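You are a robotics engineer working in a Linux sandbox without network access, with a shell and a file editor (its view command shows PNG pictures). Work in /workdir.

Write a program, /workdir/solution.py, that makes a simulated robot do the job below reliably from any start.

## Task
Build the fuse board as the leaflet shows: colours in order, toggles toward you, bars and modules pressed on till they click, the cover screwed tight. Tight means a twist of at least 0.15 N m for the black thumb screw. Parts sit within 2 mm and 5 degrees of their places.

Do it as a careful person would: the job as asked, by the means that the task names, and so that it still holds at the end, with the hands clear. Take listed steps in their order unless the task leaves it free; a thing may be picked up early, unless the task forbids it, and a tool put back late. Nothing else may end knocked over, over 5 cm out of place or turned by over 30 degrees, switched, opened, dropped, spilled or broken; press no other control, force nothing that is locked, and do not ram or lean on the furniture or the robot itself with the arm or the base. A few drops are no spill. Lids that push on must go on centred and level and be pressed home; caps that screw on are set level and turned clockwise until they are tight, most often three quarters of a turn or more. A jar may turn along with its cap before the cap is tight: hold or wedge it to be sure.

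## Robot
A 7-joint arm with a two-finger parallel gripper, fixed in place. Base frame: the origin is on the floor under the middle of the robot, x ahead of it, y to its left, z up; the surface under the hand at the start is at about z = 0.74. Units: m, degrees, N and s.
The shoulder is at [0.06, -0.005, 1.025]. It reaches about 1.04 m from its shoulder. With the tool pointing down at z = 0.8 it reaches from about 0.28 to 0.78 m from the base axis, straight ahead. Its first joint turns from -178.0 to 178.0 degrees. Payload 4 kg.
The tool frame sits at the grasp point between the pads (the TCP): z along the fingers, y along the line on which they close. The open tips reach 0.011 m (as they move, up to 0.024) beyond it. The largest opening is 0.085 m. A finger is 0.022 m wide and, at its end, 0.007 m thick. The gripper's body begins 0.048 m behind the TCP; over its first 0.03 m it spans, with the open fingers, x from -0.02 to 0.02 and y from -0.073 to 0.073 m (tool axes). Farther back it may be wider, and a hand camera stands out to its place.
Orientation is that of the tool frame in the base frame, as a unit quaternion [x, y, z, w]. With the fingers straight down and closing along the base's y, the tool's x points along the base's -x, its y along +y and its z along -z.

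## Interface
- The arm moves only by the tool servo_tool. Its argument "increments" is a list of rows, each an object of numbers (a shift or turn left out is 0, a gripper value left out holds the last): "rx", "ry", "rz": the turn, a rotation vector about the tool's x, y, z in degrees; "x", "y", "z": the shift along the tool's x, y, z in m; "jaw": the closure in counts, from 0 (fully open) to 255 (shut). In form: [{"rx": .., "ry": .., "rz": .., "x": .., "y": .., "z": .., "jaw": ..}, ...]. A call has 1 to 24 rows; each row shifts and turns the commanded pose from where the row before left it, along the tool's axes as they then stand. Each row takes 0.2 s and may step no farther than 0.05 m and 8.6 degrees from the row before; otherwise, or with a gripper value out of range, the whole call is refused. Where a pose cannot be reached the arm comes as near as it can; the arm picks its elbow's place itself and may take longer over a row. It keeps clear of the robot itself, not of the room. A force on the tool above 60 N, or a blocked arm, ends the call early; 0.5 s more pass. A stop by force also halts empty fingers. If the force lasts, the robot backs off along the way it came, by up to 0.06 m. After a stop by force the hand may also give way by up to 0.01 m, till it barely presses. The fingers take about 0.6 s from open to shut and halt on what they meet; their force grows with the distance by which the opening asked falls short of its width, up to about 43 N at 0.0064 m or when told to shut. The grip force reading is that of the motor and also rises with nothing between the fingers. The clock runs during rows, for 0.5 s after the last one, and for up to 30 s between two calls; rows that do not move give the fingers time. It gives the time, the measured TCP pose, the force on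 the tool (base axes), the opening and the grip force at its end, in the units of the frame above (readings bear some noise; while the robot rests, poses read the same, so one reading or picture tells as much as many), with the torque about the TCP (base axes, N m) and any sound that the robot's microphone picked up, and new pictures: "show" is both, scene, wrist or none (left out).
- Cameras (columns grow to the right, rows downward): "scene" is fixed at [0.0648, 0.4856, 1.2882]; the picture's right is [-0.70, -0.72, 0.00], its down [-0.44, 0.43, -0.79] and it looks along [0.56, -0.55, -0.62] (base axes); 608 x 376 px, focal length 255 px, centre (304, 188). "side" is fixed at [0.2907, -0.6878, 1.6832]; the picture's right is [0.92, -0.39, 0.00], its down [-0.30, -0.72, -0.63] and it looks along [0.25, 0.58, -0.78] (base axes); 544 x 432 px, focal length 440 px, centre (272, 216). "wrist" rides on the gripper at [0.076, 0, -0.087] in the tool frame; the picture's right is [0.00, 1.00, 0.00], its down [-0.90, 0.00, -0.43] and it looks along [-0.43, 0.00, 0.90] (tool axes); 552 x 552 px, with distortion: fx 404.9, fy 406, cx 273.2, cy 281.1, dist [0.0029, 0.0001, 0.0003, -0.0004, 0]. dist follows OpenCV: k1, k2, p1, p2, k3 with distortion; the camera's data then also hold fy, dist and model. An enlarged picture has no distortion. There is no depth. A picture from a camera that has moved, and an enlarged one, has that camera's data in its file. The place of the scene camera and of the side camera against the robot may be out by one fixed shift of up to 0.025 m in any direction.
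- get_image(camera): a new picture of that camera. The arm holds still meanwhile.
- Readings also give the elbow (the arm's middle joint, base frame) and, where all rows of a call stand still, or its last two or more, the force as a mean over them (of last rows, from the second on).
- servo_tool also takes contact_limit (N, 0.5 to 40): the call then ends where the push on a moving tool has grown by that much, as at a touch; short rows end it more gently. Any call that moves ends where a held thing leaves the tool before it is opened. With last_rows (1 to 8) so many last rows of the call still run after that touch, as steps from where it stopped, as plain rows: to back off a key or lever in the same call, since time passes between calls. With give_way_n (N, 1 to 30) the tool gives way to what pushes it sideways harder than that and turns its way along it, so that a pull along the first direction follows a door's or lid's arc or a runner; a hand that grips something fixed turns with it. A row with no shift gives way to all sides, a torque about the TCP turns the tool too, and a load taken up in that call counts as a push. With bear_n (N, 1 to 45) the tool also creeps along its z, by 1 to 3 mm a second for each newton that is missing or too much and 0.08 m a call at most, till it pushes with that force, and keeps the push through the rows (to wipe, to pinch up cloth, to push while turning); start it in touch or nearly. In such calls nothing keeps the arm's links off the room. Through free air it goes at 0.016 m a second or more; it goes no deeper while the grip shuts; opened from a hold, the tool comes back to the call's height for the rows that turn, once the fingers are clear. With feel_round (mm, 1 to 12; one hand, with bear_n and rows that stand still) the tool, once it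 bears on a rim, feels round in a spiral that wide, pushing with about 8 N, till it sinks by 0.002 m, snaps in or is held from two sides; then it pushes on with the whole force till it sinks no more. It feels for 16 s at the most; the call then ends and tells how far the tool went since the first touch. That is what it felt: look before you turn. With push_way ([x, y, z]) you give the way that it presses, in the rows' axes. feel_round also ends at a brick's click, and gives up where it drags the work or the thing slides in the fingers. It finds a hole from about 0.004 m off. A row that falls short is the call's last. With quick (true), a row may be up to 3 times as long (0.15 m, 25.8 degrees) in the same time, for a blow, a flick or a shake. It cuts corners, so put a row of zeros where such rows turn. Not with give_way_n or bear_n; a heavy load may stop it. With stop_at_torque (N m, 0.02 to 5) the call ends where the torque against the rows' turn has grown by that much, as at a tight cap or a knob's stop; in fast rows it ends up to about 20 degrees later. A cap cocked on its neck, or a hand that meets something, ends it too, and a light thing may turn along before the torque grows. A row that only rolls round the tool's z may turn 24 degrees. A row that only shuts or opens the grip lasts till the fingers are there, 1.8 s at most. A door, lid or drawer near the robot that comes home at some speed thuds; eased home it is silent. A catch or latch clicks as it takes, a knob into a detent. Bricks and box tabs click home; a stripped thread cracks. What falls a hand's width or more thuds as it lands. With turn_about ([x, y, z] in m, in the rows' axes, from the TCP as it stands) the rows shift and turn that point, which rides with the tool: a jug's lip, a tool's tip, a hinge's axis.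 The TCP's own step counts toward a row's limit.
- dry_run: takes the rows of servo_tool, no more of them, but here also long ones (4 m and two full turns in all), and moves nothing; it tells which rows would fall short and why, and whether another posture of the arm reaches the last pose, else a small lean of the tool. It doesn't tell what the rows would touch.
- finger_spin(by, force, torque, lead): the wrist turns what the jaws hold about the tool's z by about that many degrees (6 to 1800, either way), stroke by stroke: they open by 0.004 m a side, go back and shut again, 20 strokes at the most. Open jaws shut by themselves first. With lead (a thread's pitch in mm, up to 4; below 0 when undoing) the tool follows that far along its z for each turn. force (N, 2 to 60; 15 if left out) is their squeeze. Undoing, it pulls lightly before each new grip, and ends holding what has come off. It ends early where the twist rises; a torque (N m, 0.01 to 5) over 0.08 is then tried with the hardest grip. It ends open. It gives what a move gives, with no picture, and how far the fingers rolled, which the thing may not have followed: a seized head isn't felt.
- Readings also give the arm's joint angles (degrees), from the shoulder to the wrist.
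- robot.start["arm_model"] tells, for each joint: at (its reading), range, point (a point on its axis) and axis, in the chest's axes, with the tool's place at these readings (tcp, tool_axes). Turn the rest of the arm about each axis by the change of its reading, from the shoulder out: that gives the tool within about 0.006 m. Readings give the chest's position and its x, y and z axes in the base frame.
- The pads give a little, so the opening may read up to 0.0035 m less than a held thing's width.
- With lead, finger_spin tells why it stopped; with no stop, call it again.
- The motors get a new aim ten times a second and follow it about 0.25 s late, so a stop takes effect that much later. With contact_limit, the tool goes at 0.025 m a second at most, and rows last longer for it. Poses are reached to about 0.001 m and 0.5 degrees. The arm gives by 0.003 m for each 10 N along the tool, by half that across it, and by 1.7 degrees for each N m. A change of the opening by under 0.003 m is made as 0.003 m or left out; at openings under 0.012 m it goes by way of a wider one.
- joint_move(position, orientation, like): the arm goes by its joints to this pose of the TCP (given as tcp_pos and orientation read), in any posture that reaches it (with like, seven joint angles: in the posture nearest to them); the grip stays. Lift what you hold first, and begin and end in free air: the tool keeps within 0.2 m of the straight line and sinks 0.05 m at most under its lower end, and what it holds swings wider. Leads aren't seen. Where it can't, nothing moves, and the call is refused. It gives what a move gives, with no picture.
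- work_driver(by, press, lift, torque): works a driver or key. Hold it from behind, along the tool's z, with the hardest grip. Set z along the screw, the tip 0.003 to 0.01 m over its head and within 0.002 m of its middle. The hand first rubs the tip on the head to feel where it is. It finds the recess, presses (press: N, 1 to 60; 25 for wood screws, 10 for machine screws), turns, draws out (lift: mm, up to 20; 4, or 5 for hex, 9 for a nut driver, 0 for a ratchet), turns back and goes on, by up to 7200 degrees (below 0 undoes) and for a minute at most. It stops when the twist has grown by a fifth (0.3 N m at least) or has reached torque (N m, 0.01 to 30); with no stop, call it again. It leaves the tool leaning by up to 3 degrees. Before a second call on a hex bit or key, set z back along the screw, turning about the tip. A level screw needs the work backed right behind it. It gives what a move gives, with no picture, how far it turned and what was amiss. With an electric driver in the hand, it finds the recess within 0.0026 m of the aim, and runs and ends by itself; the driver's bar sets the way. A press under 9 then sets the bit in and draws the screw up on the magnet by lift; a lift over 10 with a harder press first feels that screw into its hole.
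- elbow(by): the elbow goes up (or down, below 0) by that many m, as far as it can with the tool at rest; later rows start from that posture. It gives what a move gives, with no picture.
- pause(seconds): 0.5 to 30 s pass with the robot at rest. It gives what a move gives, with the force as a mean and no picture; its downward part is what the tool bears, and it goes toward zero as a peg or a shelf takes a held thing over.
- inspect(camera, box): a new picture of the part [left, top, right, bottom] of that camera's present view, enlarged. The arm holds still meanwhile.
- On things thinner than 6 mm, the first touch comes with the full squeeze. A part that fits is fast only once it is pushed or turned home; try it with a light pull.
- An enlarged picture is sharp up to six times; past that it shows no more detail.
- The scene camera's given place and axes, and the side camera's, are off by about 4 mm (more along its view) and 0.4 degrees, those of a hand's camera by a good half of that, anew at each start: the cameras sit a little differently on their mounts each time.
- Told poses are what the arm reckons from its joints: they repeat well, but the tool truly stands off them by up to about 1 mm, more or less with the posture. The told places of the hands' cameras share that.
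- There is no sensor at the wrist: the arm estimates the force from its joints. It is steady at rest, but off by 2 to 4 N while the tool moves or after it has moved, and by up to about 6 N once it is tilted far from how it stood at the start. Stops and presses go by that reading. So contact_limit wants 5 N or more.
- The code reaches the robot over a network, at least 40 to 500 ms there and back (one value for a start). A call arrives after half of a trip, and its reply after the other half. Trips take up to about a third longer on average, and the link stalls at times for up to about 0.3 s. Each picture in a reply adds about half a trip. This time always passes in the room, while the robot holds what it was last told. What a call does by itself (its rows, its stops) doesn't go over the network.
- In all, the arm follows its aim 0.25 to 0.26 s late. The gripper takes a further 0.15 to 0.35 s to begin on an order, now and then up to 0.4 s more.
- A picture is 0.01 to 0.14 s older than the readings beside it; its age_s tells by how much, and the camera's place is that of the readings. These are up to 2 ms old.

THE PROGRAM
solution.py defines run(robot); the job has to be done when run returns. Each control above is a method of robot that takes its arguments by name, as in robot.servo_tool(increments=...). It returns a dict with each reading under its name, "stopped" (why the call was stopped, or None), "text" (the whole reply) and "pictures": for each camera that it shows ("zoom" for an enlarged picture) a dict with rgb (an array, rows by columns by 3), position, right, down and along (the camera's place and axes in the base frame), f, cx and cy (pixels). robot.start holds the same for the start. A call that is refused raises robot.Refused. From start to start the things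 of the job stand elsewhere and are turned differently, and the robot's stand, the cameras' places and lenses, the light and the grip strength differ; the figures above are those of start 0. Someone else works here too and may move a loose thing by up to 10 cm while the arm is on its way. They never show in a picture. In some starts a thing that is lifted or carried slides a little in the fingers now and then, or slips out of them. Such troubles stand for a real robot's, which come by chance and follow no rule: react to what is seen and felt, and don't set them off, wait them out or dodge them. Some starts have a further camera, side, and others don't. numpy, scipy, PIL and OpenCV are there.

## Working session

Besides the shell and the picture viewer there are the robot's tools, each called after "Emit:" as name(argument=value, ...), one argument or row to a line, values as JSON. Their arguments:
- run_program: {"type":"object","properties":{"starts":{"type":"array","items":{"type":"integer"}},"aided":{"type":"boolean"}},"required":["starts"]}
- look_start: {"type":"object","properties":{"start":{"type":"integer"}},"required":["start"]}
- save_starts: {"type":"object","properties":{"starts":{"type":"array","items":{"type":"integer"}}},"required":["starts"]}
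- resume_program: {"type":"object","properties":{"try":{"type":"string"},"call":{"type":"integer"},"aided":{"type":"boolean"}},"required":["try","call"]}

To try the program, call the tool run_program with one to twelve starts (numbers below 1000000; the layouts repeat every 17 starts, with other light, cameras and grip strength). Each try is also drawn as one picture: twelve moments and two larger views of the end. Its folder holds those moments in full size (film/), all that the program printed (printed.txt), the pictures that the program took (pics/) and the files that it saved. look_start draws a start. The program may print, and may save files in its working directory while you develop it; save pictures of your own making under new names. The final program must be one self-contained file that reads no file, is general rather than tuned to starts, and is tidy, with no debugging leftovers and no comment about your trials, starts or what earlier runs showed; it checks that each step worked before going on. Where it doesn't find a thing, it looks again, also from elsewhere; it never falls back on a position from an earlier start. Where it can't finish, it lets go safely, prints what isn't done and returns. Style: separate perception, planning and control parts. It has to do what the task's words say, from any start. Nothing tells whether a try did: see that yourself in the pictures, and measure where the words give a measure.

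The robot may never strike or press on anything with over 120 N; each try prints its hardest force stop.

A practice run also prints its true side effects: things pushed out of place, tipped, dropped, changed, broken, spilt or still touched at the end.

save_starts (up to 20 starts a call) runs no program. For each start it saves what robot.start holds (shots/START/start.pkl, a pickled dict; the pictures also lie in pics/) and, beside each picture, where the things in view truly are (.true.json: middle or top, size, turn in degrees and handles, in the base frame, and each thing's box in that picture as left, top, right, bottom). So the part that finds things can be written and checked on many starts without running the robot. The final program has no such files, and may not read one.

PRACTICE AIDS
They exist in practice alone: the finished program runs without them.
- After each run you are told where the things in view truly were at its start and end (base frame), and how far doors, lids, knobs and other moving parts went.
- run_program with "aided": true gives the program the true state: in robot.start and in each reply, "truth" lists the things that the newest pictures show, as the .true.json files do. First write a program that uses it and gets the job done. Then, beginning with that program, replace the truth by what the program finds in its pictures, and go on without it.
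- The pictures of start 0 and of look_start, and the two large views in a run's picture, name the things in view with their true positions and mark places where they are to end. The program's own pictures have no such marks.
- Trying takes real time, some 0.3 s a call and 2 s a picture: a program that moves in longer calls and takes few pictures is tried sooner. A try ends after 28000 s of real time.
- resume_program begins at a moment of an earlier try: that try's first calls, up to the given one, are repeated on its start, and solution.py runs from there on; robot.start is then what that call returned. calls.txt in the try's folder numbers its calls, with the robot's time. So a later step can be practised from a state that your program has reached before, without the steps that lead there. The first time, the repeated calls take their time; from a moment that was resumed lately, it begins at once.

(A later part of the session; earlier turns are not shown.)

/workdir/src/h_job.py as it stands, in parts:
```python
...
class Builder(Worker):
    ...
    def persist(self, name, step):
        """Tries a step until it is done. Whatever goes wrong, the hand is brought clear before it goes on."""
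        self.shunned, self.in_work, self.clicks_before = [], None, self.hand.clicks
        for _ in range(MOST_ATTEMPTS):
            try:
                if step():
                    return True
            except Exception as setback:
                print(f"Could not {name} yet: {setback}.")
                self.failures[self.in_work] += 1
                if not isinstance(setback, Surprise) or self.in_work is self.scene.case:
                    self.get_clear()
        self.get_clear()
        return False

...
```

Emit:
run_program(
  starts=[86,90,91,92,93,94,95,96,97,98],
)

```text
start 86: the program ran to its end; ended at 2697 s after 1274 calls; force stops 0; side effects: none; picture: runs/024_start86/film.png
truly, at the start (base frame, m): fuse board case middle [0.673, -0.137, 0.784], turned -8.0 degrees; black cable entry middle [0.604, -0.337, 0.762], turned -90.0 degrees; black cable entry middle [0.604, -0.401, 0.762], turned -90.0 degrees; black cable entry middle [0.604, -0.465, 0.762], turned -90.0 degrees; black cable entry middle [0.497, -0.291, 0.753], turned -83.0 degrees; white fuse board cover middle [0.734, -0.433, 0.776], turned -90.0 degrees; red isolator module middle [0.763, 0.28, 0.789], turned -94.0 degrees; teal leakage module middle [0.757, 0.207, 0.789], turned -94.0 degrees; black breaker module middle [0.646, 0.254, 0.789], turned -94.0 degrees; yellow breaker module middle [0.635, 0.114, 0.789], turned -94.0 degrees; blue breaker module middle [0.639, 0.161, 0.789], turned -94.0 degrees; orange breaker module middle [0.632, 0.067, 0.789], turned -94.0 degrees; purple breaker module middle [0.65, 0.301, 0.789], turned -94.0 degrees; green breaker module middle [0.643, 0.208, 0.789], turned -94.0 degrees; grey blank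 module middle [0.752, 0.139, 0.785], turned -94.0 degrees; grey blank module middle [0.778, 0.038, 0.758], turned -52.0 degrees
truly, at the end (base frame, m): fuse board case middle [0.524, -0.095, 0.787], turned -92.0 degrees; black cable entry middle [0.605, -0.128, 0.784], turned 88.0 degrees; black cable entry middle [0.602, -0.188, 0.782], turned -92.0 degrees; black cable entry middle [0.608, -0.069, 0.785], turned 87.0 degrees; black cable entry middle [0.61, -0.009, 0.786], turned 88.0 degrees; white fuse board cover middle [0.523, -0.096, 0.825], turned -92.0 degrees; red isolator module middle [0.506, -0.005, 0.809], turned -92.0 degrees; teal leakage module middle [0.504, -0.04, 0.808], turned -92.0 degrees; black breaker module middle [0.503, -0.067, 0.808], turned -92.0 degrees; yellow breaker module middle [0.502, -0.085, 0.807], turned -92.0 degrees; blue breaker module middle [0.502, -0.103, 0.807], turned -92.0 degrees; orange breaker module middle [0.501, -0.121, 0.806], turned -92.0 degrees; purple breaker module middle [0.5, -0.139, 0.806], turned -92.0 degrees; green breaker module middle [0.499, -0.157, 0.805], turned -92.0 degrees; grey blank module middle [0.498, -0.175, 0.801], turned -93.0 degrees; grey blank module middle [0.498, -0.193, 0.8], turned 87.0 degrees
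Not done: tighten the thumb screw; tighten the thumb screw. 17 setbacks

start 90: the program ran to its end; ended at 1911 s after 1012 calls; force stops 0; side effects: none; picture: runs/024_start90/film.png
truly, at the start (base frame, m): fuse board case middle [0.555, 0.03, 0.784], turned -90.0 degrees; black cable entry middle [0.482, -0.131, 0.752], turned 180.0 degrees; black cable entry middle [0.504, -0.251, 0.762], turned -90.0 degrees; black cable entry middle [0.504, -0.315, 0.762], turned -90.0 degrees; black cable entry middle [0.504, -0.379, 0.762], turned -90.0 degrees; white fuse board cover middle [0.634, -0.283, 0.776], turned -90.0 degrees; red isolator module middle [0.668, 0.448, 0.789], turned -90.0 degrees; teal leakage module middle [0.668, 0.374, 0.789], turned -90.0 degrees; black breaker module middle [0.554, 0.413, 0.789], turned -90.0 degrees; yellow breaker module middle [0.554, 0.272, 0.789], turned -90.0 degrees; blue breaker module middle [0.554, 0.319, 0.789], turned -90.0 degrees; orange breaker module middle [0.554, 0.225, 0.789], turned -90.0 degrees; purple breaker module middle [0.554, 0.46, 0.789], turned -90.0 degrees; green breaker module middle [0.554, 0.366, 0.789], turned -90.0 degrees; grey blank module middle [0.715, 0.32, 0.758], turned 15.0 degrees; grey blank module middle [0.67, 0.221, 0.784], turned -98.0 degrees
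truly, at the end (base frame, m): fuse board case middle [0.555, 0.03, 0.784], turned -90.0 degrees; black cable entry middle [0.638, -0.059, 0.781], turned 90.0 degrees; black cable entry middle [0.638, 0.001, 0.781], turned -89.0 degrees; black cable entry middle [0.638, 0.061, 0.781], turned -90.0 degrees; black cable entry middle [0.638, 0.121, 0.781], turned 90.0 degrees; white fuse board cover middle [0.555, 0.031, 0.821], turned -90.0 degrees; red isolator module middle [0.533, 0.121, 0.804], turned -90.0 degrees; teal leakage module middle [0.533, 0.085, 0.804], turned -90.0 degrees; black breaker module middle [0.534, 0.057, 0.804], turned -90.0 degrees; yellow breaker module middle [0.534, 0.04, 0.804], turned -90.0 degrees; blue breaker module middle [0.534, 0.022, 0.804], turned -90.0 degrees; orange breaker module middle [0.534, 0.004, 0.804], turned -90.0 degrees; purple breaker module middle [0.534, -0.014, 0.804], turned -90.0 degrees; green breaker module middle [0.534, -0.032, 0.804], turned -90.0 degrees; grey blank module middle [0.533, -0.068, 0.799], turned 90.0 degrees; grey blank module middle [0.533, -0.05, 0.799], turned 90.0 degrees
The fuse board is built. 5 setbacks

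start 91: the program ran to its end; ended at 2945 s after 1619 calls; force stops 0; side effects: none; picture: runs/024_start91/film.png
truly, at the start (base frame, m): fuse board case middle [0.586, -0.113, 0.784], turned 6.0 degrees; black cable entry middle [0.601, -0.253, 0.762], turned 22.0 degrees; black cable entry middle [0.604, -0.351, 0.762], turned -90.0 degrees; black cable entry middle [0.604, -0.415, 0.762], turned -90.0 degrees; black cable entry middle [0.604, -0.479, 0.762], turned -90.0 degrees; white fuse board cover middle [0.734, -0.383, 0.776], turned -90.0 degrees; red isolator module middle [0.768, 0.348, 0.789], turned -90.0 degrees; teal leakage module middle [0.768, 0.274, 0.789], turned -90.0 degrees; black breaker module middle [0.654, 0.313, 0.789], turned -90.0 degrees; yellow breaker module middle [0.654, 0.172, 0.789], turned -90.0 degrees; blue breaker module middle [0.654, 0.219, 0.789], turned -90.0 degrees; orange breaker module middle [0.654, 0.125, 0.789], turned -90.0 degrees; purple breaker module middle [0.654, 0.36, 0.789], turned -90.0 degrees; green breaker module middle [0.654, 0.266, 0.789], turned -90.0 degrees; grey blank module middle [0.768, 0.206, 0.785], turned -90.0 degrees; grey blank module middle [0.808, 0.084, 0.755], turned -84.0 degrees
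truly, at the end (base frame, m): fuse board case middle [0.499, -0.069, 0.784], turned -90.0 degrees; black cable entry middle [0.581, 0.021, 0.781], turned 90.0 degrees; black cable entry middle [0.581, -0.039, 0.781], turned -90.0 degrees; black cable entry middle [0.581, -0.1, 0.781], turned -90.0 degrees; black cable entry middle [0.581, -0.159, 0.781], turned 90.0 degrees; white fuse board cover middle [0.499, -0.069, 0.821], turned -90.0 degrees; red isolator module middle [0.477, 0.02, 0.804], turned -90.0 degrees; teal leakage module middle [0.477, -0.015, 0.804], turned -90.0 degrees; black breaker module middle [0.477, -0.042, 0.803], turned -90.0 degrees; yellow breaker module middle [0.477, -0.06, 0.804], turned -90.0 degrees; blue breaker module middle [0.477, -0.078, 0.803], turned -90.0 degrees; orange breaker module middle [0.477, -0.096, 0.803], turned -90.0 degrees; purple breaker module middle [0.477, -0.114, 0.804], turned -90.0 degrees; green breaker module middle [0.477, -0.132, 0.804], turned -90.0 degrees; grey blank module middle [0.477, -0.15, 0.799], turned -90.0 degrees; grey blank module middle [0.477, -0.168, 0.8], turned 90.0 degrees
The fuse board is built. 20 setbacks

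start 92: the program ran to its end; ended at 2005 s after 967 calls; force stops 0; side effects: none; picture: runs/024_start92/film.png
truly, at the start (base frame, m): fuse board case middle [0.566, -0.025, 0.784], turned 13.0 degrees; black cable entry middle [0.583, -0.198, 0.762], turned -119.0 degrees; black cable entry middle [0.604, -0.301, 0.762], turned -90.0 degrees; black cable entry middle [0.604, -0.365, 0.762], turned -90.0 degrees; black cable entry middle [0.621, -0.465, 0.762], turned 36.0 degrees; white fuse board cover middle [0.734, -0.333, 0.776], turned -90.0 degrees; red isolator module middle [0.802, 0.429, 0.764], turned 89.0 degrees; teal leakage module middle [0.761, 0.299, 0.789], turned -91.0 degrees; black breaker module middle [0.647, 0.34, 0.789], turned -91.0 degrees; yellow breaker module middle [0.646, 0.199, 0.789], turned -91.0 degrees; blue breaker module middle [0.646, 0.246, 0.789], turned -91.0 degrees; orange breaker module middle [0.645, 0.152, 0.789], turned -91.0 degrees; purple breaker module middle [0.648, 0.387, 0.789], turned -91.0 degrees; green breaker module middle [0.647, 0.293, 0.789], turned -91.0 degrees; grey blank module middle [0.799, 0.14, 0.758], turned -38.0 degrees; grey blank module middle [0.759, 0.175, 0.785], turned -91.0 degrees
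truly, at the end (base frame, m): fuse board case middle [0.46, -0.03, 0.784], turned -90.0 degrees; black cable entry middle [0.543, 0.059, 0.781], turned 90.0 degrees; black cable entry middle [0.543, -0.001, 0.781], turned 90.0 degrees; black cable entry middle [0.543, -0.06, 0.781], turned -90.0 degrees; black cable entry middle [0.542, -0.12, 0.781], turned -90.0 degrees; white fuse board cover middle [0.46, -0.03, 0.821], turned -90.0 degrees; red isolator module middle [0.438, 0.06, 0.804], turned -90.0 degrees; teal leakage module middle [0.438, 0.023, 0.803], turned -90.0 degrees; black breaker module middle [0.439, -0.003, 0.803], turned -90.0 degrees; yellow breaker module middle [0.438, -0.021, 0.804], turned -90.0 degrees; blue breaker module middle [0.439, -0.039, 0.804], turned -90.0 degrees; orange breaker module middle [0.439, -0.057, 0.804], turned -90.0 degrees; purple breaker module middle [0.438, -0.075, 0.804], turned -90.0 degrees; green breaker module middle [0.438, -0.093, 0.804], turned -90.0 degrees; grey blank module middle [0.438, -0.129, 0.799], turned 90.0 degrees; grey blank module middle [0.438, -0.111, 0.8], turned -90.0 degrees
The fuse board is built. 1 setbacks

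start 93: the program ran to its end; ended at 1602 s after 794 calls; force stops 0; side effects: none; picture: runs/024_start93/film.png
truly, at the start (base frame, m): fuse board case middle [0.605, -0.02, 0.784], turned -90.0 degrees; black cable entry middle [0.554, -0.237, 0.762], turned -90.0 degrees; black cable entry middle [0.554, -0.301, 0.762], turned -90.0 degrees; black cable entry middle [0.554, -0.365, 0.762], turned -90.0 degrees; black cable entry middle [0.554, -0.429, 0.762], turned -90.0 degrees; white fuse board cover middle [0.684, -0.333, 0.776], turned -90.0 degrees; red isolator module middle [0.718, 0.398, 0.789], turned -90.0 degrees; teal leakage module middle [0.718, 0.324, 0.789], turned -90.0 degrees; black breaker module middle [0.604, 0.363, 0.789], turned -90.0 degrees; yellow breaker module middle [0.604, 0.222, 0.789], turned -90.0 degrees; blue breaker module middle [0.604, 0.269, 0.789], turned -90.0 degrees; orange breaker module middle [0.604, 0.175, 0.789], turned -90.0 degrees; purple breaker module middle [0.604, 0.41, 0.789], turned -90.0 degrees; green breaker module middle [0.604, 0.316, 0.789], turned -90.0 degrees; grey blank module middle [0.712, 0.148, 0.758], turned -90.0 degrees; grey blank module middle [0.768, 0.255, 0.758], turned 4.0 degrees
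truly, at the end (base frame, m): fuse board case middle [0.509, -0.019, 0.784], turned -90.0 degrees; black cable entry middle [0.592, -0.11, 0.781], turned -90.0 degrees; black cable entry middle [0.591, 0.01, 0.781], turned 90.0 degrees; black cable entry middle [0.592, 0.07, 0.781], turned -90.0 degrees; black cable entry middle [0.592, -0.05, 0.781], turned 90.0 degrees; white fuse board cover middle [0.684, -0.333, 0.776], turned -90.0 degrees; red isolator module middle [0.488, 0.071, 0.804], turned -90.0 degrees; teal leakage module middle [0.487, 0.035, 0.803], turned -90.0 degrees; black breaker module middle [0.488, 0.008, 0.803], turned -90.0 degrees; yellow breaker module middle [0.488, -0.01, 0.804], turned -90.0 degrees; blue breaker module middle [0.488, -0.028, 0.804], turned -90.0 degrees; orange breaker module middle [0.488, -0.046, 0.804], turned -90.0 degrees; purple breaker module middle [0.488, -0.064, 0.804], turned -90.0 degrees; green breaker module middle [0.488, -0.082, 0.804], turned -90.0 degrees; grey blank module middle [0.487, -0.1, 0.799], turned 90.0 degrees; grey blank module middle [0.487, -0.118, 0.8], turned 90.0 degrees
Not done: fit the comb; fit the cover; fit the thumb screw; fit the thumb screw; 11 setbacks

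start 94: the program ran to its end; ended at 2422 s after 1248 calls; force stops 0; side effects: none; picture: runs/024_start94/film.png
truly, at the start (base frame, m): fuse board case middle [0.619, 0.019, 0.784], turned -1.0 degrees; black cable entry middle [0.633, -0.158, 0.753], turned -22.0 degrees; black cable entry middle [0.518, -0.345, 0.762], turned 27.0 degrees; black cable entry middle [0.566, -0.368, 0.762], turned -88.0 degrees; black cable entry middle [0.57, -0.469, 0.762], turned 85.0 degrees; white fuse board cover middle [0.695, -0.333, 0.776], turned -88.0 degrees; red isolator module middle [0.784, 0.399, 0.764], turned 0.0 degrees; teal leakage module middle [0.718, 0.324, 0.789], turned -90.0 degrees; black breaker module middle [0.604, 0.363, 0.789], turned -90.0 degrees; yellow breaker module middle [0.604, 0.222, 0.789], turned -90.0 degrees; blue breaker module middle [0.604, 0.269, 0.789], turned -90.0 degrees; orange breaker module middle [0.604, 0.175, 0.789], turned -90.0 degrees; purple breaker module middle [0.604, 0.41, 0.789], turned -90.0 degrees; green breaker module middle [0.604, 0.316, 0.789], turned -90.0 degrees; grey blank module middle [0.718, 0.256, 0.785], turned -90.0 degrees; grey blank module middle [0.757, 0.166, 0.758], turned -23.0 degrees
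truly, at the end (base frame, m): fuse board case middle [0.52, -0.03, 0.784], turned -90.0 degrees; black cable entry middle [0.602, -0.12, 0.781], turned 90.0 degrees; black cable entry middle [0.602, 0.06, 0.781], turned -90.0 degrees; black cable entry middle [0.602, 0.0, 0.781], turned 90.0 degrees; black cable entry middle [0.602, -0.06, 0.781], turned -90.0 degrees; white fuse board cover middle [0.52, -0.03, 0.821], turned -90.0 degrees; red isolator module middle [0.498, 0.06, 0.804], turned -90.0 degrees; teal leakage module middle [0.498, 0.024, 0.804], turned -90.0 degrees; black breaker module middle [0.498, -0.003, 0.804], turned -90.0 degrees; yellow breaker module middle [0.498, -0.021, 0.804], turned -90.0 degrees; blue breaker module middle [0.498, -0.039, 0.804], turned -90.0 degrees; orange breaker module middle [0.498, -0.057, 0.804], turned -90.0 degrees; purple breaker module middle [0.498, -0.075, 0.804], turned -90.0 degrees; green breaker module middle [0.498, -0.093, 0.804], turned -90.0 degrees; grey blank module middle [0.498, -0.111, 0.8], turned -90.0 degrees; grey blank module middle [0.498, -0.129, 0.8], turned -90.0 degrees
The fuse board is built. 8 setbacks

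start 95: the program ran to its end; ended at 2321 s after 1174 calls; force stops 0; side effects: none; picture: runs/024_start95/film.png
truly, at the start (base frame, m): fuse board case middle [0.497, -0.124, 0.784], turned 167.0 degrees; black cable entry middle [0.504, -0.337, 0.762], turned -90.0 degrees; black cable entry middle [0.477, -0.464, 0.762], turned 72.0 degrees; black cable entry middle [0.498, -0.299, 0.762], turned 176.0 degrees; black cable entry middle [0.487, -0.593, 0.753], turned 141.0 degrees; white fuse board cover middle [0.634, -0.433, 0.776], turned -90.0 degrees; red isolator module middle [0.744, 0.348, 0.762], turned 50.0 degrees; teal leakage module middle [0.668, 0.224, 0.789], turned -90.0 degrees; black breaker module middle [0.554, 0.263, 0.789], turned -90.0 degrees; yellow breaker module middle [0.554, 0.122, 0.789], turned -90.0 degrees; blue breaker module middle [0.554, 0.169, 0.789], turned -90.0 degrees; orange breaker module middle [0.554, 0.075, 0.789], turned -90.0 degrees; purple breaker module middle [0.554, 0.31, 0.789], turned -90.0 degrees; green breaker module middle [0.554, 0.216, 0.789], turned -90.0 degrees; grey blank module middle [0.668, 0.156, 0.785], turned -90.0 degrees; grey blank module middle [0.717, 0.07, 0.758], turned 19.0 degrees
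truly, at the end (base frame, m): fuse board case middle [0.54, -0.12, 0.784], turned -90.0 degrees; black cable entry middle [0.623, -0.21, 0.781], turned 90.0 degrees; black cable entry middle [0.622, -0.03, 0.781], turned -90.0 degrees; black cable entry middle [0.623, -0.15, 0.781], turned 90.0 degrees; black cable entry middle [0.623, -0.09, 0.781], turned -90.0 degrees; white fuse board cover middle [0.54, -0.121, 0.821], turned -90.0 degrees; red isolator module middle [0.518, -0.03, 0.804], turned -90.0 degrees; teal leakage module middle [0.518, -0.066, 0.803], turned -90.0 degrees; black breaker module middle [0.518, -0.093, 0.804], turned -90.0 degrees; yellow breaker module middle [0.518, -0.111, 0.804], turned -90.0 degrees; blue breaker module middle [0.518, -0.129, 0.804], turned -90.0 degrees; orange breaker module middle [0.518, -0.147, 0.804], turned -90.0 degrees; purple breaker module middle [0.518, -0.165, 0.804], turned -90.0 degrees; green breaker module middle [0.518, -0.183, 0.804], turned -90.0 degrees; grey blank module middle [0.518, -0.201, 0.8], turned 90.0 degrees; grey blank module middle [0.518, -0.219, 0.8], turned 90.0 degrees
The fuse board is built. 12 setbacks

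start 96: the program ran to its end; ended at 2312 s after 1161 calls; force stops 0; side effects: none; picture: runs/024_start96/film.png
truly, at the start (base frame, m): fuse board case middle [0.633, -0.071, 0.784], turned -158.0 degrees; black cable entry middle [0.625, -0.305, 0.762], turned 94.0 degrees; black cable entry middle [0.604, -0.351, 0.762], turned -90.0 degrees; black cable entry middle [0.604, -0.415, 0.762], turned -90.0 degrees; black cable entry middle [0.604, -0.479, 0.762], turned -90.0 degrees; white fuse board cover middle [0.734, -0.383, 0.776], turned -90.0 degrees; red isolator module middle [0.838, 0.347, 0.763], turned 0.0 degrees; teal leakage module middle [0.768, 0.274, 0.789], turned -90.0 degrees; black breaker module middle [0.654, 0.313, 0.789], turned -90.0 degrees; yellow breaker module middle [0.654, 0.172, 0.789], turned -90.0 degrees; blue breaker module middle [0.654, 0.219, 0.789], turned -90.0 degrees; orange breaker module middle [0.654, 0.125, 0.789], turned -90.0 degrees; purple breaker module middle [0.654, 0.36, 0.789], turned -90.0 degrees; green breaker module middle [0.654, 0.266, 0.789], turned -90.0 degrees; grey blank module middle [0.768, 0.206, 0.785], turned -90.0 degrees; grey blank module middle [0.819, 0.142, 0.758], turned -4.0 degrees
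truly, at the end (base frame, m): fuse board case middle [0.521, -0.079, 0.784], turned -90.0 degrees; black cable entry middle [0.603, -0.17, 0.781], turned 90.0 degrees; black cable entry middle [0.603, -0.11, 0.781], turned 90.0 degrees; black cable entry middle [0.604, 0.01, 0.781], turned 90.0 degrees; black cable entry middle [0.603, -0.049, 0.781], turned 90.0 degrees; white fuse board cover middle [0.52, -0.078, 0.821], turned -90.0 degrees; red isolator module middle [0.498, 0.012, 0.804], turned -90.0 degrees; teal leakage module middle [0.499, -0.024, 0.804], turned -90.0 degrees; black breaker module middle [0.499, -0.052, 0.804], turned -90.0 degrees; yellow breaker module middle [0.499, -0.07, 0.804], turned -90.0 degrees; blue breaker module middle [0.499, -0.088, 0.804], turned -90.0 degrees; orange breaker module middle [0.499, -0.106, 0.804], turned -90.0 degrees; purple breaker module middle [0.499, -0.124, 0.804], turned -90.0 degrees; green breaker module middle [0.499, -0.142, 0.804], turned -90.0 degrees; grey blank module middle [0.498, -0.16, 0.799], turned -90.0 degrees; grey blank module middle [0.498, -0.177, 0.8], turned 90.0 degrees
The fuse board is built. 12 setbacks

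start 97: the program ran to its end; ended at 2636 s after 1142 calls; force stops 0; side effects: none; picture: runs/024_start97/film.png
truly, at the start (base frame, m): fuse board case middle [0.609, -0.144, 0.784], turned -5.0 degrees; black cable entry middle [0.554, -0.337, 0.762], turned -90.0 degrees; black cable entry middle [0.554, -0.401, 0.762], turned -90.0 degrees; black cable entry middle [0.554, -0.465, 0.762], turned -90.0 degrees; black cable entry middle [0.554, -0.529, 0.762], turned -90.0 degrees; white fuse board cover middle [0.684, -0.433, 0.776], turned -90.0 degrees; red isolator module middle [0.718, 0.298, 0.789], turned -90.0 degrees; teal leakage module middle [0.718, 0.224, 0.789], turned -90.0 degrees; black breaker module middle [0.604, 0.263, 0.789], turned -90.0 degrees; yellow breaker module middle [0.604, 0.122, 0.789], turned -90.0 degrees; blue breaker module middle [0.604, 0.169, 0.789], turned -90.0 degrees; orange breaker module middle [0.604, 0.075, 0.789], turned -90.0 degrees; purple breaker module middle [0.604, 0.31, 0.789], turned -90.0 degrees; green breaker module middle [0.604, 0.216, 0.789], turned -90.0 degrees; grey blank module middle [0.775, 0.166, 0.757], turned 0.0 degrees; grey blank module middle [0.718, 0.1, 0.785], turned -90.0 degrees
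truly, at the end (base frame, m): fuse board case middle [0.511, -0.13, 0.784], turned -90.0 degrees; black cable entry middle [0.594, -0.041, 0.781], turned -90.0 degrees; black cable entry middle [0.593, -0.22, 0.781], turned -90.0 degrees; black cable entry middle [0.593, -0.16, 0.781], turned 90.0 degrees; black cable entry middle [0.593, -0.1, 0.781], turned 90.0 degrees; white fuse board cover middle [0.51, -0.13, 0.821], turned -90.0 degrees; red isolator module middle [0.489, -0.04, 0.804], turned -90.0 degrees; teal leakage module middle [0.489, -0.076, 0.804], turned -90.0 degrees; black breaker module middle [0.489, -0.103, 0.804], turned -90.0 degrees; yellow breaker module middle [0.489, -0.121, 0.804], turned -90.0 degrees; blue breaker module middle [0.489, -0.139, 0.804], turned -90.0 degrees; orange breaker module middle [0.489, -0.157, 0.804], turned -90.0 degrees; purple breaker module middle [0.489, -0.175, 0.804], turned -90.0 degrees; green breaker module middle [0.489, -0.193, 0.804], turned -90.0 degrees; grey blank module middle [0.489, -0.229, 0.799], turned 89.0 degrees; grey blank module middle [0.489, -0.211, 0.8], turned 90.0 degrees
The fuse board is built. 9 setbacks

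start 98: the program ran to its end; ended at 1856 s after 961 calls; force stops 0; side effects: none; picture: runs/024_start98/film.png
truly, at the start (base frame, m): fuse board case middle [0.524, -0.011, 0.784], turned -180.0 degrees; black cable entry middle [0.503, -0.153, 0.753], turned 115.0 degrees; black cable entry middle [0.554, -0.301, 0.762], turned -90.0 degrees; black cable entry middle [0.554, -0.365, 0.762], turned -90.0 degrees; black cable entry middle [0.56, -0.465, 0.762], turned -146.0 degrees; white fuse board cover middle [0.684, -0.333, 0.776], turned -90.0 degrees; red isolator module middle [0.718, 0.398, 0.789], turned -90.0 degrees; teal leakage module middle [0.787, 0.254, 0.764], turned 0.0 degrees; black breaker module middle [0.604, 0.363, 0.789], turned -90.0 degrees; yellow breaker module middle [0.604, 0.222, 0.789], turned -90.0 degrees; blue breaker module middle [0.604, 0.269, 0.789], turned -90.0 degrees; orange breaker module middle [0.604, 0.175, 0.789], turned -90.0 degrees; purple breaker module middle [0.604, 0.41, 0.789], turned -90.0 degrees; green breaker module middle [0.604, 0.316, 0.789], turned -90.0 degrees; grey blank module middle [0.698, 0.142, 0.756], turned -90.0 degrees; grey blank module middle [0.718, 0.2, 0.785], turned -90.0 degrees
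truly, at the end (base frame, m): fuse board case middle [0.5, -0.031, 0.784], turned -90.0 degrees; black cable entry middle [0.583, 0.06, 0.781], turned 90.0 degrees; black cable entry middle [0.582, -0.001, 0.781], turned 90.0 degrees; black cable entry middle [0.582, -0.061, 0.781], turned 90.0 degrees; black cable entry middle [0.583, -0.121, 0.781], turned -90.0 degrees; white fuse board cover middle [0.501, -0.03, 0.821], turned -90.0 degrees; red isolator module middle [0.478, 0.059, 0.804], turned -90.0 degrees; teal leakage module middle [0.478, 0.024, 0.803], turned -90.0 degrees; black breaker module middle [0.478, -0.004, 0.804], turned -90.0 degrees; yellow breaker module middle [0.478, -0.022, 0.804], turned -90.0 degrees; blue breaker module middle [0.478, -0.04, 0.803], turned -90.0 degrees; orange breaker module middle [0.478, -0.058, 0.804], turned -90.0 degrees; purple breaker module middle [0.478, -0.076, 0.804], turned -90.0 degrees; green breaker module middle [0.478, -0.094, 0.803], turned -90.0 degrees; grey blank module middle [0.478, -0.13, 0.8], turned 90.0 degrees; grey blank module middle [0.478, -0.112, 0.8], turned -90.0 degrees
The fuse board is built. 1 setbacks
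```

```bash
cd /workdir; grep -c Traceback runs/024_*/log.txt | grep -v ":0"; for s in 86 93 91 95 96 97 94 90; do echo "-- $s"; grep "^!!" runs/024_start$s/log.txt | sed -e 's/!! //; s/Could not //; s/ yet:/:/; s/fit the //' | cut -c1-90 | tr '\n' ';' ; echo; done
```

```text
-- 86
#171 cable entry: it slid in the fingers.;#373 yellow breaker: it slid in the fingers.;#556 blank: it slipped out of the fingers.;#636 comb: it has been moved.;#649 comb: it slid in the fingers.;#1069 tighten the thumb screw: it is not where it was.;#1098 tighten the thumb screw: it is caught on something.;#1109 tighten the thumb screw: it is not where it was.;#1130 tighten the thumb screw: it is caught on something.;#1143 tighten the thumb screw: it is not where it was.;#1162 tighten the thumb screw: it is not where it was.;#1181 tighten the thumb screw: it is not where it was.;#1199 tighten the thumb screw: it is not where it was.;#1218 tighten the thumb screw: it is not where it was.;#1237 tighten the thumb screw: it is not where it was.;#1255 tighten the thumb screw: it is not where it was.;#1274 tighten the thumb screw: it is not where it was.;#1274 Not done: tighten the thumb screw; tighten the thumb screw.;
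-- 93
#677 comb: it slid in the fingers.;#704 comb: it is not where it was.;#721 comb: the hand cannot get at the comb.;#730 comb: the hand cannot get at the comb.;#739 comb: the hand cannot get at the comb.;#748 comb: the hand cannot get at the comb.;#757 comb: the hand cannot get at the comb.;#766 comb: the hand cannot get at the comb.;#775 comb: the hand cannot get at the comb.;#784 comb: the hand cannot get at the comb.;#793 comb: the hand cannot get at the comb.;#794 Not done: comb; fit the cover; fit the thumb screw; fit the thumb screw; tighten the ;
-- 91
#42 stand the case facing the robot: it slipped out of the fingers.;#153 green bar: it slipped out of the fingers.;#194 green bar: the fingers did not get hold of it.;#207 green bar: the fingers did not get hold of it.;#220 green bar: the fingers did not get hold of it.;#233 green bar: the fingers did not get hold of it.;#394 cable entry: it does not go in.;#537 cable entry: it slipped out of the fingers.;#582 cable entry: it slipped out of the fingers.;#735 teal leakage module: it slid in the fingers.;#858 orange breaker: it slid in the fingers.;#892 purple breaker: it slid in the fingers.;#1376 tighten the thumb screw: it does not stand in its hole.;#1399 tighten the thumb screw: it is caught on something.;#1414 tighten the thumb screw: it is caught on something.;#1434 tighten the thumb screw: it is caught on something.;#1449 tighten the thumb screw: it is caught on something.;#1464 tighten the thumb screw: it is caught on something.;#1480 tighten the thumb screw: it is caught on something.;#1496 tighten the thumb screw: it is caught on something.;#1619 The fuse board is built.;
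-- 95
#125 green bar: the arm fell short.;#136 green bar: the arm fell short.;#147 green bar: the arm fell short.;#158 green bar: the arm fell short.;#173 green bar: it slipped out of the fingers.;#218 green bar: there is no clear way.;#392 red isolator: it slipped out of the fingers.;#580 orange breaker: it slid in the fingers.;#639 green breaker: it slid in the fingers.;#640 green breaker: it slipped out of the fingers.;#808 comb: it slipped out of the fingers.;#972 thumb screw: it is not where it was.;#1174 The fuse board is built.;
-- 96
#69 blue bar: it slipped out of the fingers.;#89 blue bar: it does not sit in the fingers as it should.;#110 blue bar: it slipped out of the fingers.;#344 red isolator: it slipped out of the fingers.;#386 red isolator: it slipped out of the fingers.;#406 red isolator: it slid in the fingers.;#458 teal leakage module: it slid in the fingers.;#489 black breaker: it slid in the fingers.;#789 comb: it slid in the fingers.;#790 comb: it slipped out of the fingers.;#857 comb: it slipped out of the fingers.;#905 cover: it slipped out of the fingers.;#1161 The fuse board is built.;
-- 97
#197 cable entry: it slipped out of the fingers.;#242 cable entry: it slipped out of the fingers.;#266 cable entry: it slipped out of the fingers.;#480 teal leakage module: it slid in the fingers.;#513 black breaker: it slid in the fingers.;#701 blank: it slid in the fingers.;#772 blank: it slipped out of the fingers.;#791 blank: it slid in the fingers.;#883 comb: it is not where it was.;#1142 The fuse board is built.;
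-- 94
#270 cable entry: it does not go in.;#446 red isolator: it slipped out of the fingers.;#469 red isolator: it slid in the fingers.;#563 yellow breaker: it slid in the fingers.;#564 yellow breaker: it slipped out of the fingers.;#604 yellow breaker: it slipped out of the fingers.;#849 blank: it slid in the fingers.;#941 cover: it slid in the fingers.;#1248 The fuse board is built.;
-- 90
#108 green bar: it slid in the fingers.;#455 orange breaker: it slipped out of the fingers.;#564 green breaker: it slid in the fingers.;#711 comb: it slipped out of the fingers.;#788 cover: it slipped out of the fingers.;#1012 The fuse board is built.;
```

View /workdir/runs/024_start86/film.png

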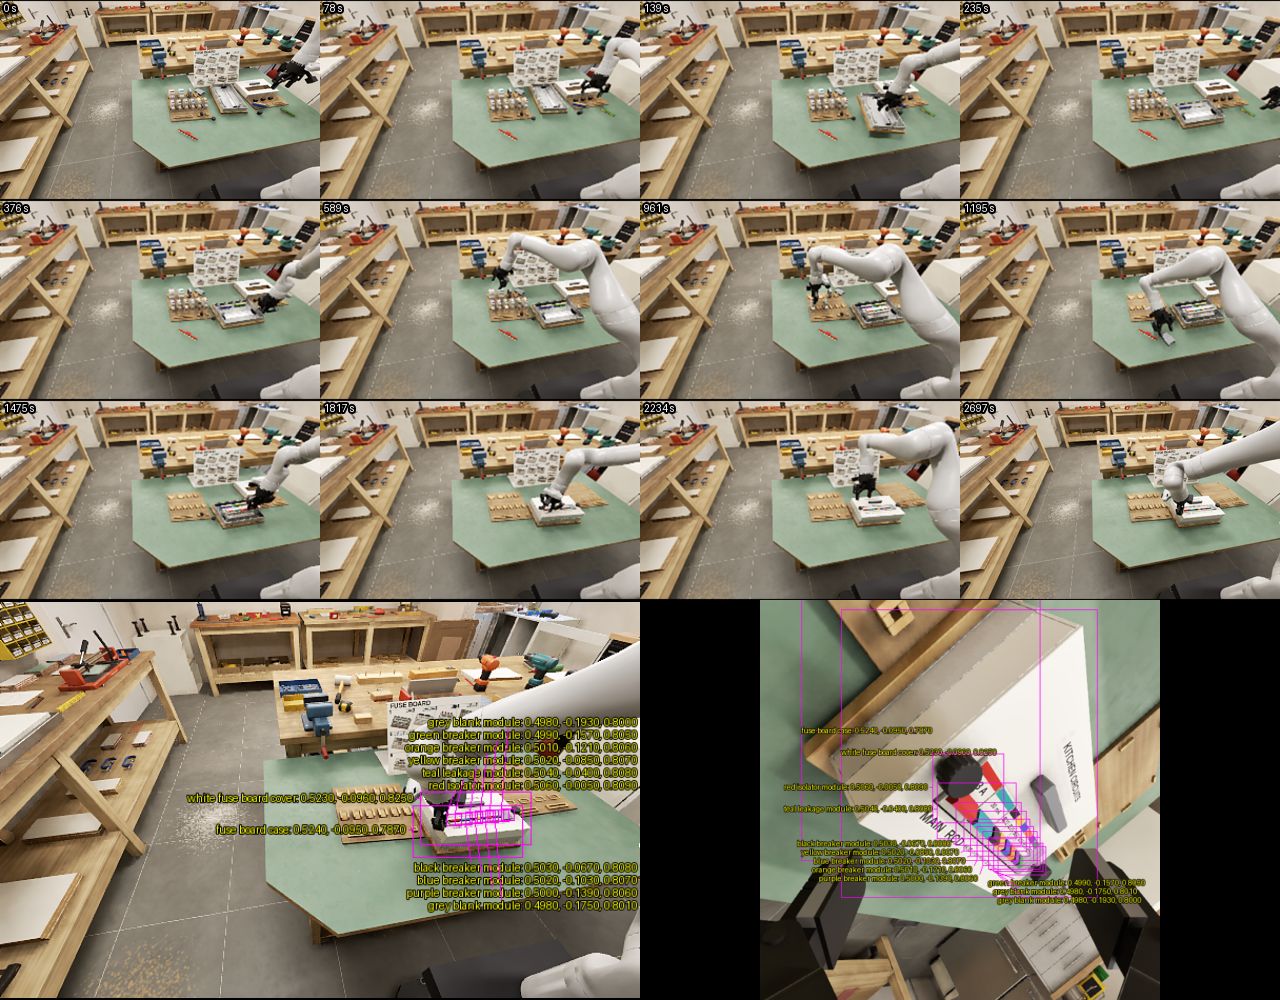

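```bash
cd /workdir && f=runs/024_start86/log.txt; a=$(grep -n "== 23" $f | cut -d: -f1); sed -n "$a,$((a+6))p" $f | cut -c1-190; echo ...; b=$(grep -n "!! #1069" $f | cut -d: -f1); sed -n "$((b-22)),$((b+42))p" $f | cut -c1-200
```

```text
== 23 tighten the thumb screw call 830 t 1748.3 cpu 110 pics 206
   #831 1753s se12  [500.1  11.8 921.9] e1.7/0.5  F [ 0.4 -0.3  0.3] w85.0 q[  7  24  -6 104  22  52  99]  
   #833 1758s se20  [513.1 -30.8 913.8] e1.6/0.1  F [-0.2 -0.8  1.1] w85.0 q[ -7  42   7  74 -13  86  58]  
 refine thumb screw [832, 834] [496.4   3.7 835.4 -89.4   1.8  -0.8] -> [496.5   3.4 835.  -85.1  -0.1  -0.4] sight1.9 agr0.84 new0.51 sup0.63 mk1.00
   #835 1763s se18  [495.5   3.4 885.8] e1.1/0.1  F [ 1.5 -1.2  0.7] w32.8 q[ -7  28 -11 102   6  50 116]  
   #836 1765s se5  [495.    3.1 865.3] e1.8/0.3  F [-0.6  0.2  0.5] w32.8 q[ -7  30 -10 104   7  47 116]  
   #837 1767s se1  [496.5   4.3 867.2] e1.3/0.1  F [1.1 2.5 4.5] w25.0 q[ -7  30 -10 103   7  47 115]  
...
   #1046 2149s se2  [493.9   3.2 865.3] e4.4/0.3  F [-7.7  0.5 11.3] w0.0 q[-40  53 -73 103  55  69  56]  
   #1047 2152s fi0 by=70.0 forc=20 torq=0.33 lead=0.8 [493.7   3.2 865.5] e4.7/0.2  F [-0.1  0.2  1.7] w0.0 q[-41  53 -73 103  55  69  56] STOP:the jaws are shut, and hold nothing {'fingers rolled': 0
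   #1048 2153s se1  [493.7   3.2 865.5] e0.0/0.0  F [-0.1  0.3  1.4] w0.0 q[-41  53 -73 103  55  69  56]  
   #1049 2154s se2  [494.1   3.2 865.4] e4.4/0.4  F [-5.2 -0.1 10.4] w0.0 q[-40  53 -73 102  55  70  57]  
   #1050 2156s fi0 by=70.0 forc=20 torq=0.33 lead=0.8 [494.    3.2 865.6] e4.6/0.3  F [ 0.4 -0.4  1.2] w0.0 q[-40  53 -73 102  55  69  57] STOP:the jaws are shut, and hold nothing {'fingers rolled': 0
   #1051 2158s se1  [494.    3.2 865.6] e0.0/0.0  F [ 0.3 -0.5  0.9] w0.0 q[-40  53 -73 102  55  69  57]  
   #1052 2159s se2  [494.    3.3 865.3] e4.3/0.2  F [-6.  -0.6 11.4] w0.0 q[-40  53 -73 103  55  69  56]  
   #1053 2161s fi0 by=70.0 forc=20 torq=0.33 lead=0.8 [494.    3.2 865.6] e4.6/0.2  F [-0.2  1.3  1.5] w0.0 q[-41  53 -73 103  55  69  56] STOP:the jaws are shut, and hold nothing {'fingers rolled': 0
   #1054 2162s se1  [494.    3.2 865.6] e0.0/0.0  F [0.  1.4 1.5] w0.0 q[-41  53 -73 103  55  69  56]  
   #1055 2163s se2  [494.3   3.3 865.5] e4.4/0.4  F [-4.5  1.2 10.5] w0.0 q[-40  53 -73 102  55  69  57]  
   #1056 2166s fi0 by=70.0 forc=20 torq=0.33 lead=0.8 [494.2   3.2 865.6] e4.5/0.2  F [0.3 0.4 1. ] w0.0 q[-41  53 -73 102  55  69  57] STOP:the jaws are shut, and hold nothing {'fingers rolled': 0.0,
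   #1057 2167s se1  [494.2   3.2 865.6] e0.0/0.0  F [0.5 0.5 0.8] w0.0 q[-41  53 -73 102  55  69  57]  
   #1058 2168s se2  [494.2   3.5 865.4] e4.3/0.4  F [-5.6 -1.2 10.6] w0.0 q[-40  53 -73 103  55  69  56]  
   #1059 2170s fi0 by=70.0 forc=20 torq=0.33 lead=0.8 [494.2   3.3 865.6] e4.5/0.3  F [ 1.3 -0.5  1.1] w0.0 q[-40  53 -73 103  55  69  57] STOP:the jaws are shut, and hold nothing {'fingers rolled': 0
   #1060 2172s se1  [493.5   2.3 866.1] e1.4/0.1  F [-2.3 -2.4  2.9] w32.4 q[-40  53 -73 103  55  69  57]  
   #1061 2174s se4  [493.7   3.3 900.6] e0.5/0.0  F [0.9 1.2 0.7] w32.0 q[-42  50 -75 100  51  72  59]  
   #1062 2176s se8  [500.6   7.5 920.5] e0.5/0.2  F [ 1.  -0.7  0. ] w85.0 q[-27  44 -64  96  52  79  39]  
   #1064 2182s se20  [493.2 -24.4 916.1] e0.7/0.3  F [-0.3  0.7  1. ] w85.0 q[-43  45 -53  87  18  73 -13]  
 refine thumb screw [1063, 1065] [496.4   3.2 832.8 -89.7  -0.   -0. ] -> None
   #1066 2188s se23  [483.  -19.9 916.7] e0.7/0.2  F [-0.1  0.7  0.2] w85.0 q[-48  28 -34 111 -22  42 -90]  
   #1068 2193s se15  [470.2  68.5 884.5] e0.3/0.2  F [ 1.8 -0.5 -1. ] w85.0 q[  85   51   64  121   10   28 -175]  
 refine thumb screw [1063, 1065, 1067, 1069] [496.4   3.2 832.8 -89.7  -0.   -0. ] -> None
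!! #1069 Could not tighten the thumb screw yet: it is not where it was.
   #1070 2196s se8  [470.3  68.2 902.9] e1.3/0.2  F [ 1.2 -0.9 -1.1] w85.0 q[  89   54   73  120   -4   30 -158]  
   #1071 2200s se11  [417.3 -17.3 959.9] e0.6/0.3  F [ 1.5 -0.4  0.1] w85.0 q[  64    0   72  128   -8   35 -113]  
   #1073 2205s se21  [578.9  30.7 957.3] e1.0/0.2  F [1.3 0.2 0.7] w85.0 q[ 22  52  36  52 -13 101 -35]  
   #1075 2211s se21  [469.  131.7 930.4] e0.5/0.3  F [ 1.3 -1.1  0. ] w85.0 q[ 58  32  24 100  26  62   0]  
 review [1072, 1074, 1076] [('thumb screw', array([505.7,  27.8, 837.4,  67. ,  26.9,  69.2]))]
   #1077 2215s se7  [505.7  33.3 923.1] e1.2/0.3  F [ 0.4 -0.2 -0.1] w85.0 q[25 31 18 91  5 66 38]  
   #1079 2220s se16  [486.4 -16.7 908. ] e1.6/0.3  F [-0.2  1.4  0.3] w85.0 q[-12  30  15 102 -39  65  46]  
   #1081 2226s se24  [496.   17.7 922.6] e0.5/0.2  F [ 1.1 -1.2  0.1] w85.0 q[  2  16  -2 116   5  32 118]  
   #1082 2227s se2  [496.4  18.8 922.3] e1.2/0.1  F [ 0.8 -0.3  0.1] w85.0 q[  3  16  -2 116   8  31 119]  
 refine thumb screw [1078, 1080, 1083] [505.7  27.8 837.4  67.   26.9  69.2] -> [516.5  26.5 831.1   7.5   2.5   4.3] sight3.0 agr0.86 new0.52 sup0.50 mk1.00
   #1084 2234s se24  [539.7  19.8 915. ] e0.9/0.2  F [ 0.4 -0.1  1.9] w85.0 q[ 12  51  25  61 -16  98  22]  
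   #1085 2235s se3  [543.8  20.1 914.6] e0.9/0.3  F [1.  0.5 2.4] w85.0 q[ 12  55  27  55 -18 105  13]  
   #1087 2242s se24  [505.    5.6 914.8] e0.8/0.1  F [-0.4  0.6 -0.5] w85.0 q[ 16  31  49 110 -56  66 -52]  
   #1088 2243s se3  [501.7   4.2 915. ] e0.7/0.1  F [0.7 1.7 0.4] w85.0 q[ 15  30  49 113 -60  65 -55]  
 refine thumb screw [1078, 1080, 1083, 1086, 1089] [516.5  26.5 831.1   7.5   2.5   4.3] -> [516.8  25.7 831.    8.2   0.1  -0.1] sight4.9 agr0.91 new0.57 sup0.66 mk1.00
 pick thumb screw [  0.    2.5  29.3 -90.    0.  180. ] w25 c1.1 lean0
   #1090 2249s se13  [516.9  28.2 894.4] e0.9/0.3  F [ 0.  -1.9  0.1] w42.1 q[ 36  37  52  99 -32  61 -55]  
 last_look 1091 [-0.1 -0.4 -0. ] sight1.00 agr0.75 sup0.62
   #1092 2251s se2 cont=12 [516.7  27.  884.8] e1.7/0.3  F [0.  0.2 0.4] w42.1   
   #1093 2253s se4 cont=8.0 [516.3  28.  872.9] e0.6/0.3  F [ 0.5 -0.3  1.2] w42.1   
   #1094 2254s se4 cont=8.0 [516.1  27.9 860.2] e0.7/0.2  F [ 0.  -1.   0.6] w42.1   
   #1095 2256s se1  [517.2  28.3 860.5] e0.9/0.2  F [ 2.8 -1.3  1.5] w25.0 q[ 36  40  51 101 -36  57 -53]  
   #1096 2258s se6 cont=20 [511.5  27.3 871.9] e19.5/0.8  F [  0.    4.5 -13.4] w25.0  TOUCH 
   #1097 2260s se1  [511.3  27.6 871.4] e0.6/0.0  F [0.6 0.5 1.6] w41.7 q[ 36  39  51 101 -35  59 -53]  
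   #1098 2262s se4  [513.6  23.9 907.4] e3.8/0.4  F [ 1.1 -0.7  0.2] w41.7 q[ 37  36  53  98 -31  63 -56]  
!! #1098 Could not tighten the thumb screw yet: it is caught on something.
   #1099 2264s se6  [506.1  20.5 930.4] e0.7/0.3  F [ 0.  -0.5  0.8] w85.0 q[ 25  31  49  99 -40  69 -49]  
   #1101 2270s se22  [491.8  58.2 921.6] e1.3/0.3  F [ 2.3 -1.2 -0.6] w85.0 q[ 52  35  42  98   5  60 -10]  
   #1103 2274s se10  [538.6  19.2 927.4] e1.3/0.3  F [0.8 1.7 1.9] w85.0 q[ 12  53  28  56 -18 105  13]  
 refine thumb screw [1100, 1102, 1104] [511.5  24.5 842.3   8.1   0.8   0.1] -> None
   #1105 2280s se24  [503.3  17.5 930. ] e1.4/0.4  F [ 1.1 -0.3  0.5] w85.0 q[  5  17   1 111   4  38 113]  
   #1106 2282s se3  [500.6  16.6 929.7] e0.6/0.2  F [ 0.1 -0.4 -1.2] w85.0 q[  4  15  -1 115   7  32 120]  
   #1108 2285s se8  [506.9  53.  926.3] e0.7/0.4  F [ 0.4  0.3 -1.2] w85.0 q[ 36  27  12 104  31  54  82]  
 refine thumb screw [1100, 1102, 1104, 1107, 1109] [511.5  24.5 842.3   8.1   0.8   0.1] -> None
!! #1109 Could not tighten the thumb screw yet: it is not where it was.
   #1110 2288s se6  [483.5  94.8 962.9] e1.2/0.2  F [ 1.1 -0.4  0.1] w85.0 q[27 22  5 97 15 62 98]  
   #1112 2293s se20  [599.9  -9.5 953.4] e1.1/0.2  F [-0.9  0.9  1.4] w85.0 q[ -2  54  16  44 -22 106  56]  
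   #1114 2299s se20  [477.1 -63.2 954.1] e0.7/0.2  F [-0.9  1.1  0.2] w85.0 q[  2  20  37 110 -42  61  10]  
 review [1111, 1113, 1115] [('thumb screw', array([510.2,  26.2, 837.8, 134.8,   0.3,  -0. ]))]
   #1116 2303s se6  [499.7  12.7 923.5] e1.6/0.3  F [-0.5  0.2  1.3] w85.0 q[ 14  31  35  96 -34  70 -10]  
   #1118 2307s se16  [490.2  59.7 917.4] e1.0/0.5  F [ 1.4 -0.4  1. ] w85.0 q[ 51  35  39  98   6  59 -13]  
   #1120 2314s se24  [499.   19.1 925.2] e1.1/0.4  F [ 0.7 -0.8  0.2] w85.0 q[  4  16  -1 116   8  32 118]  
```

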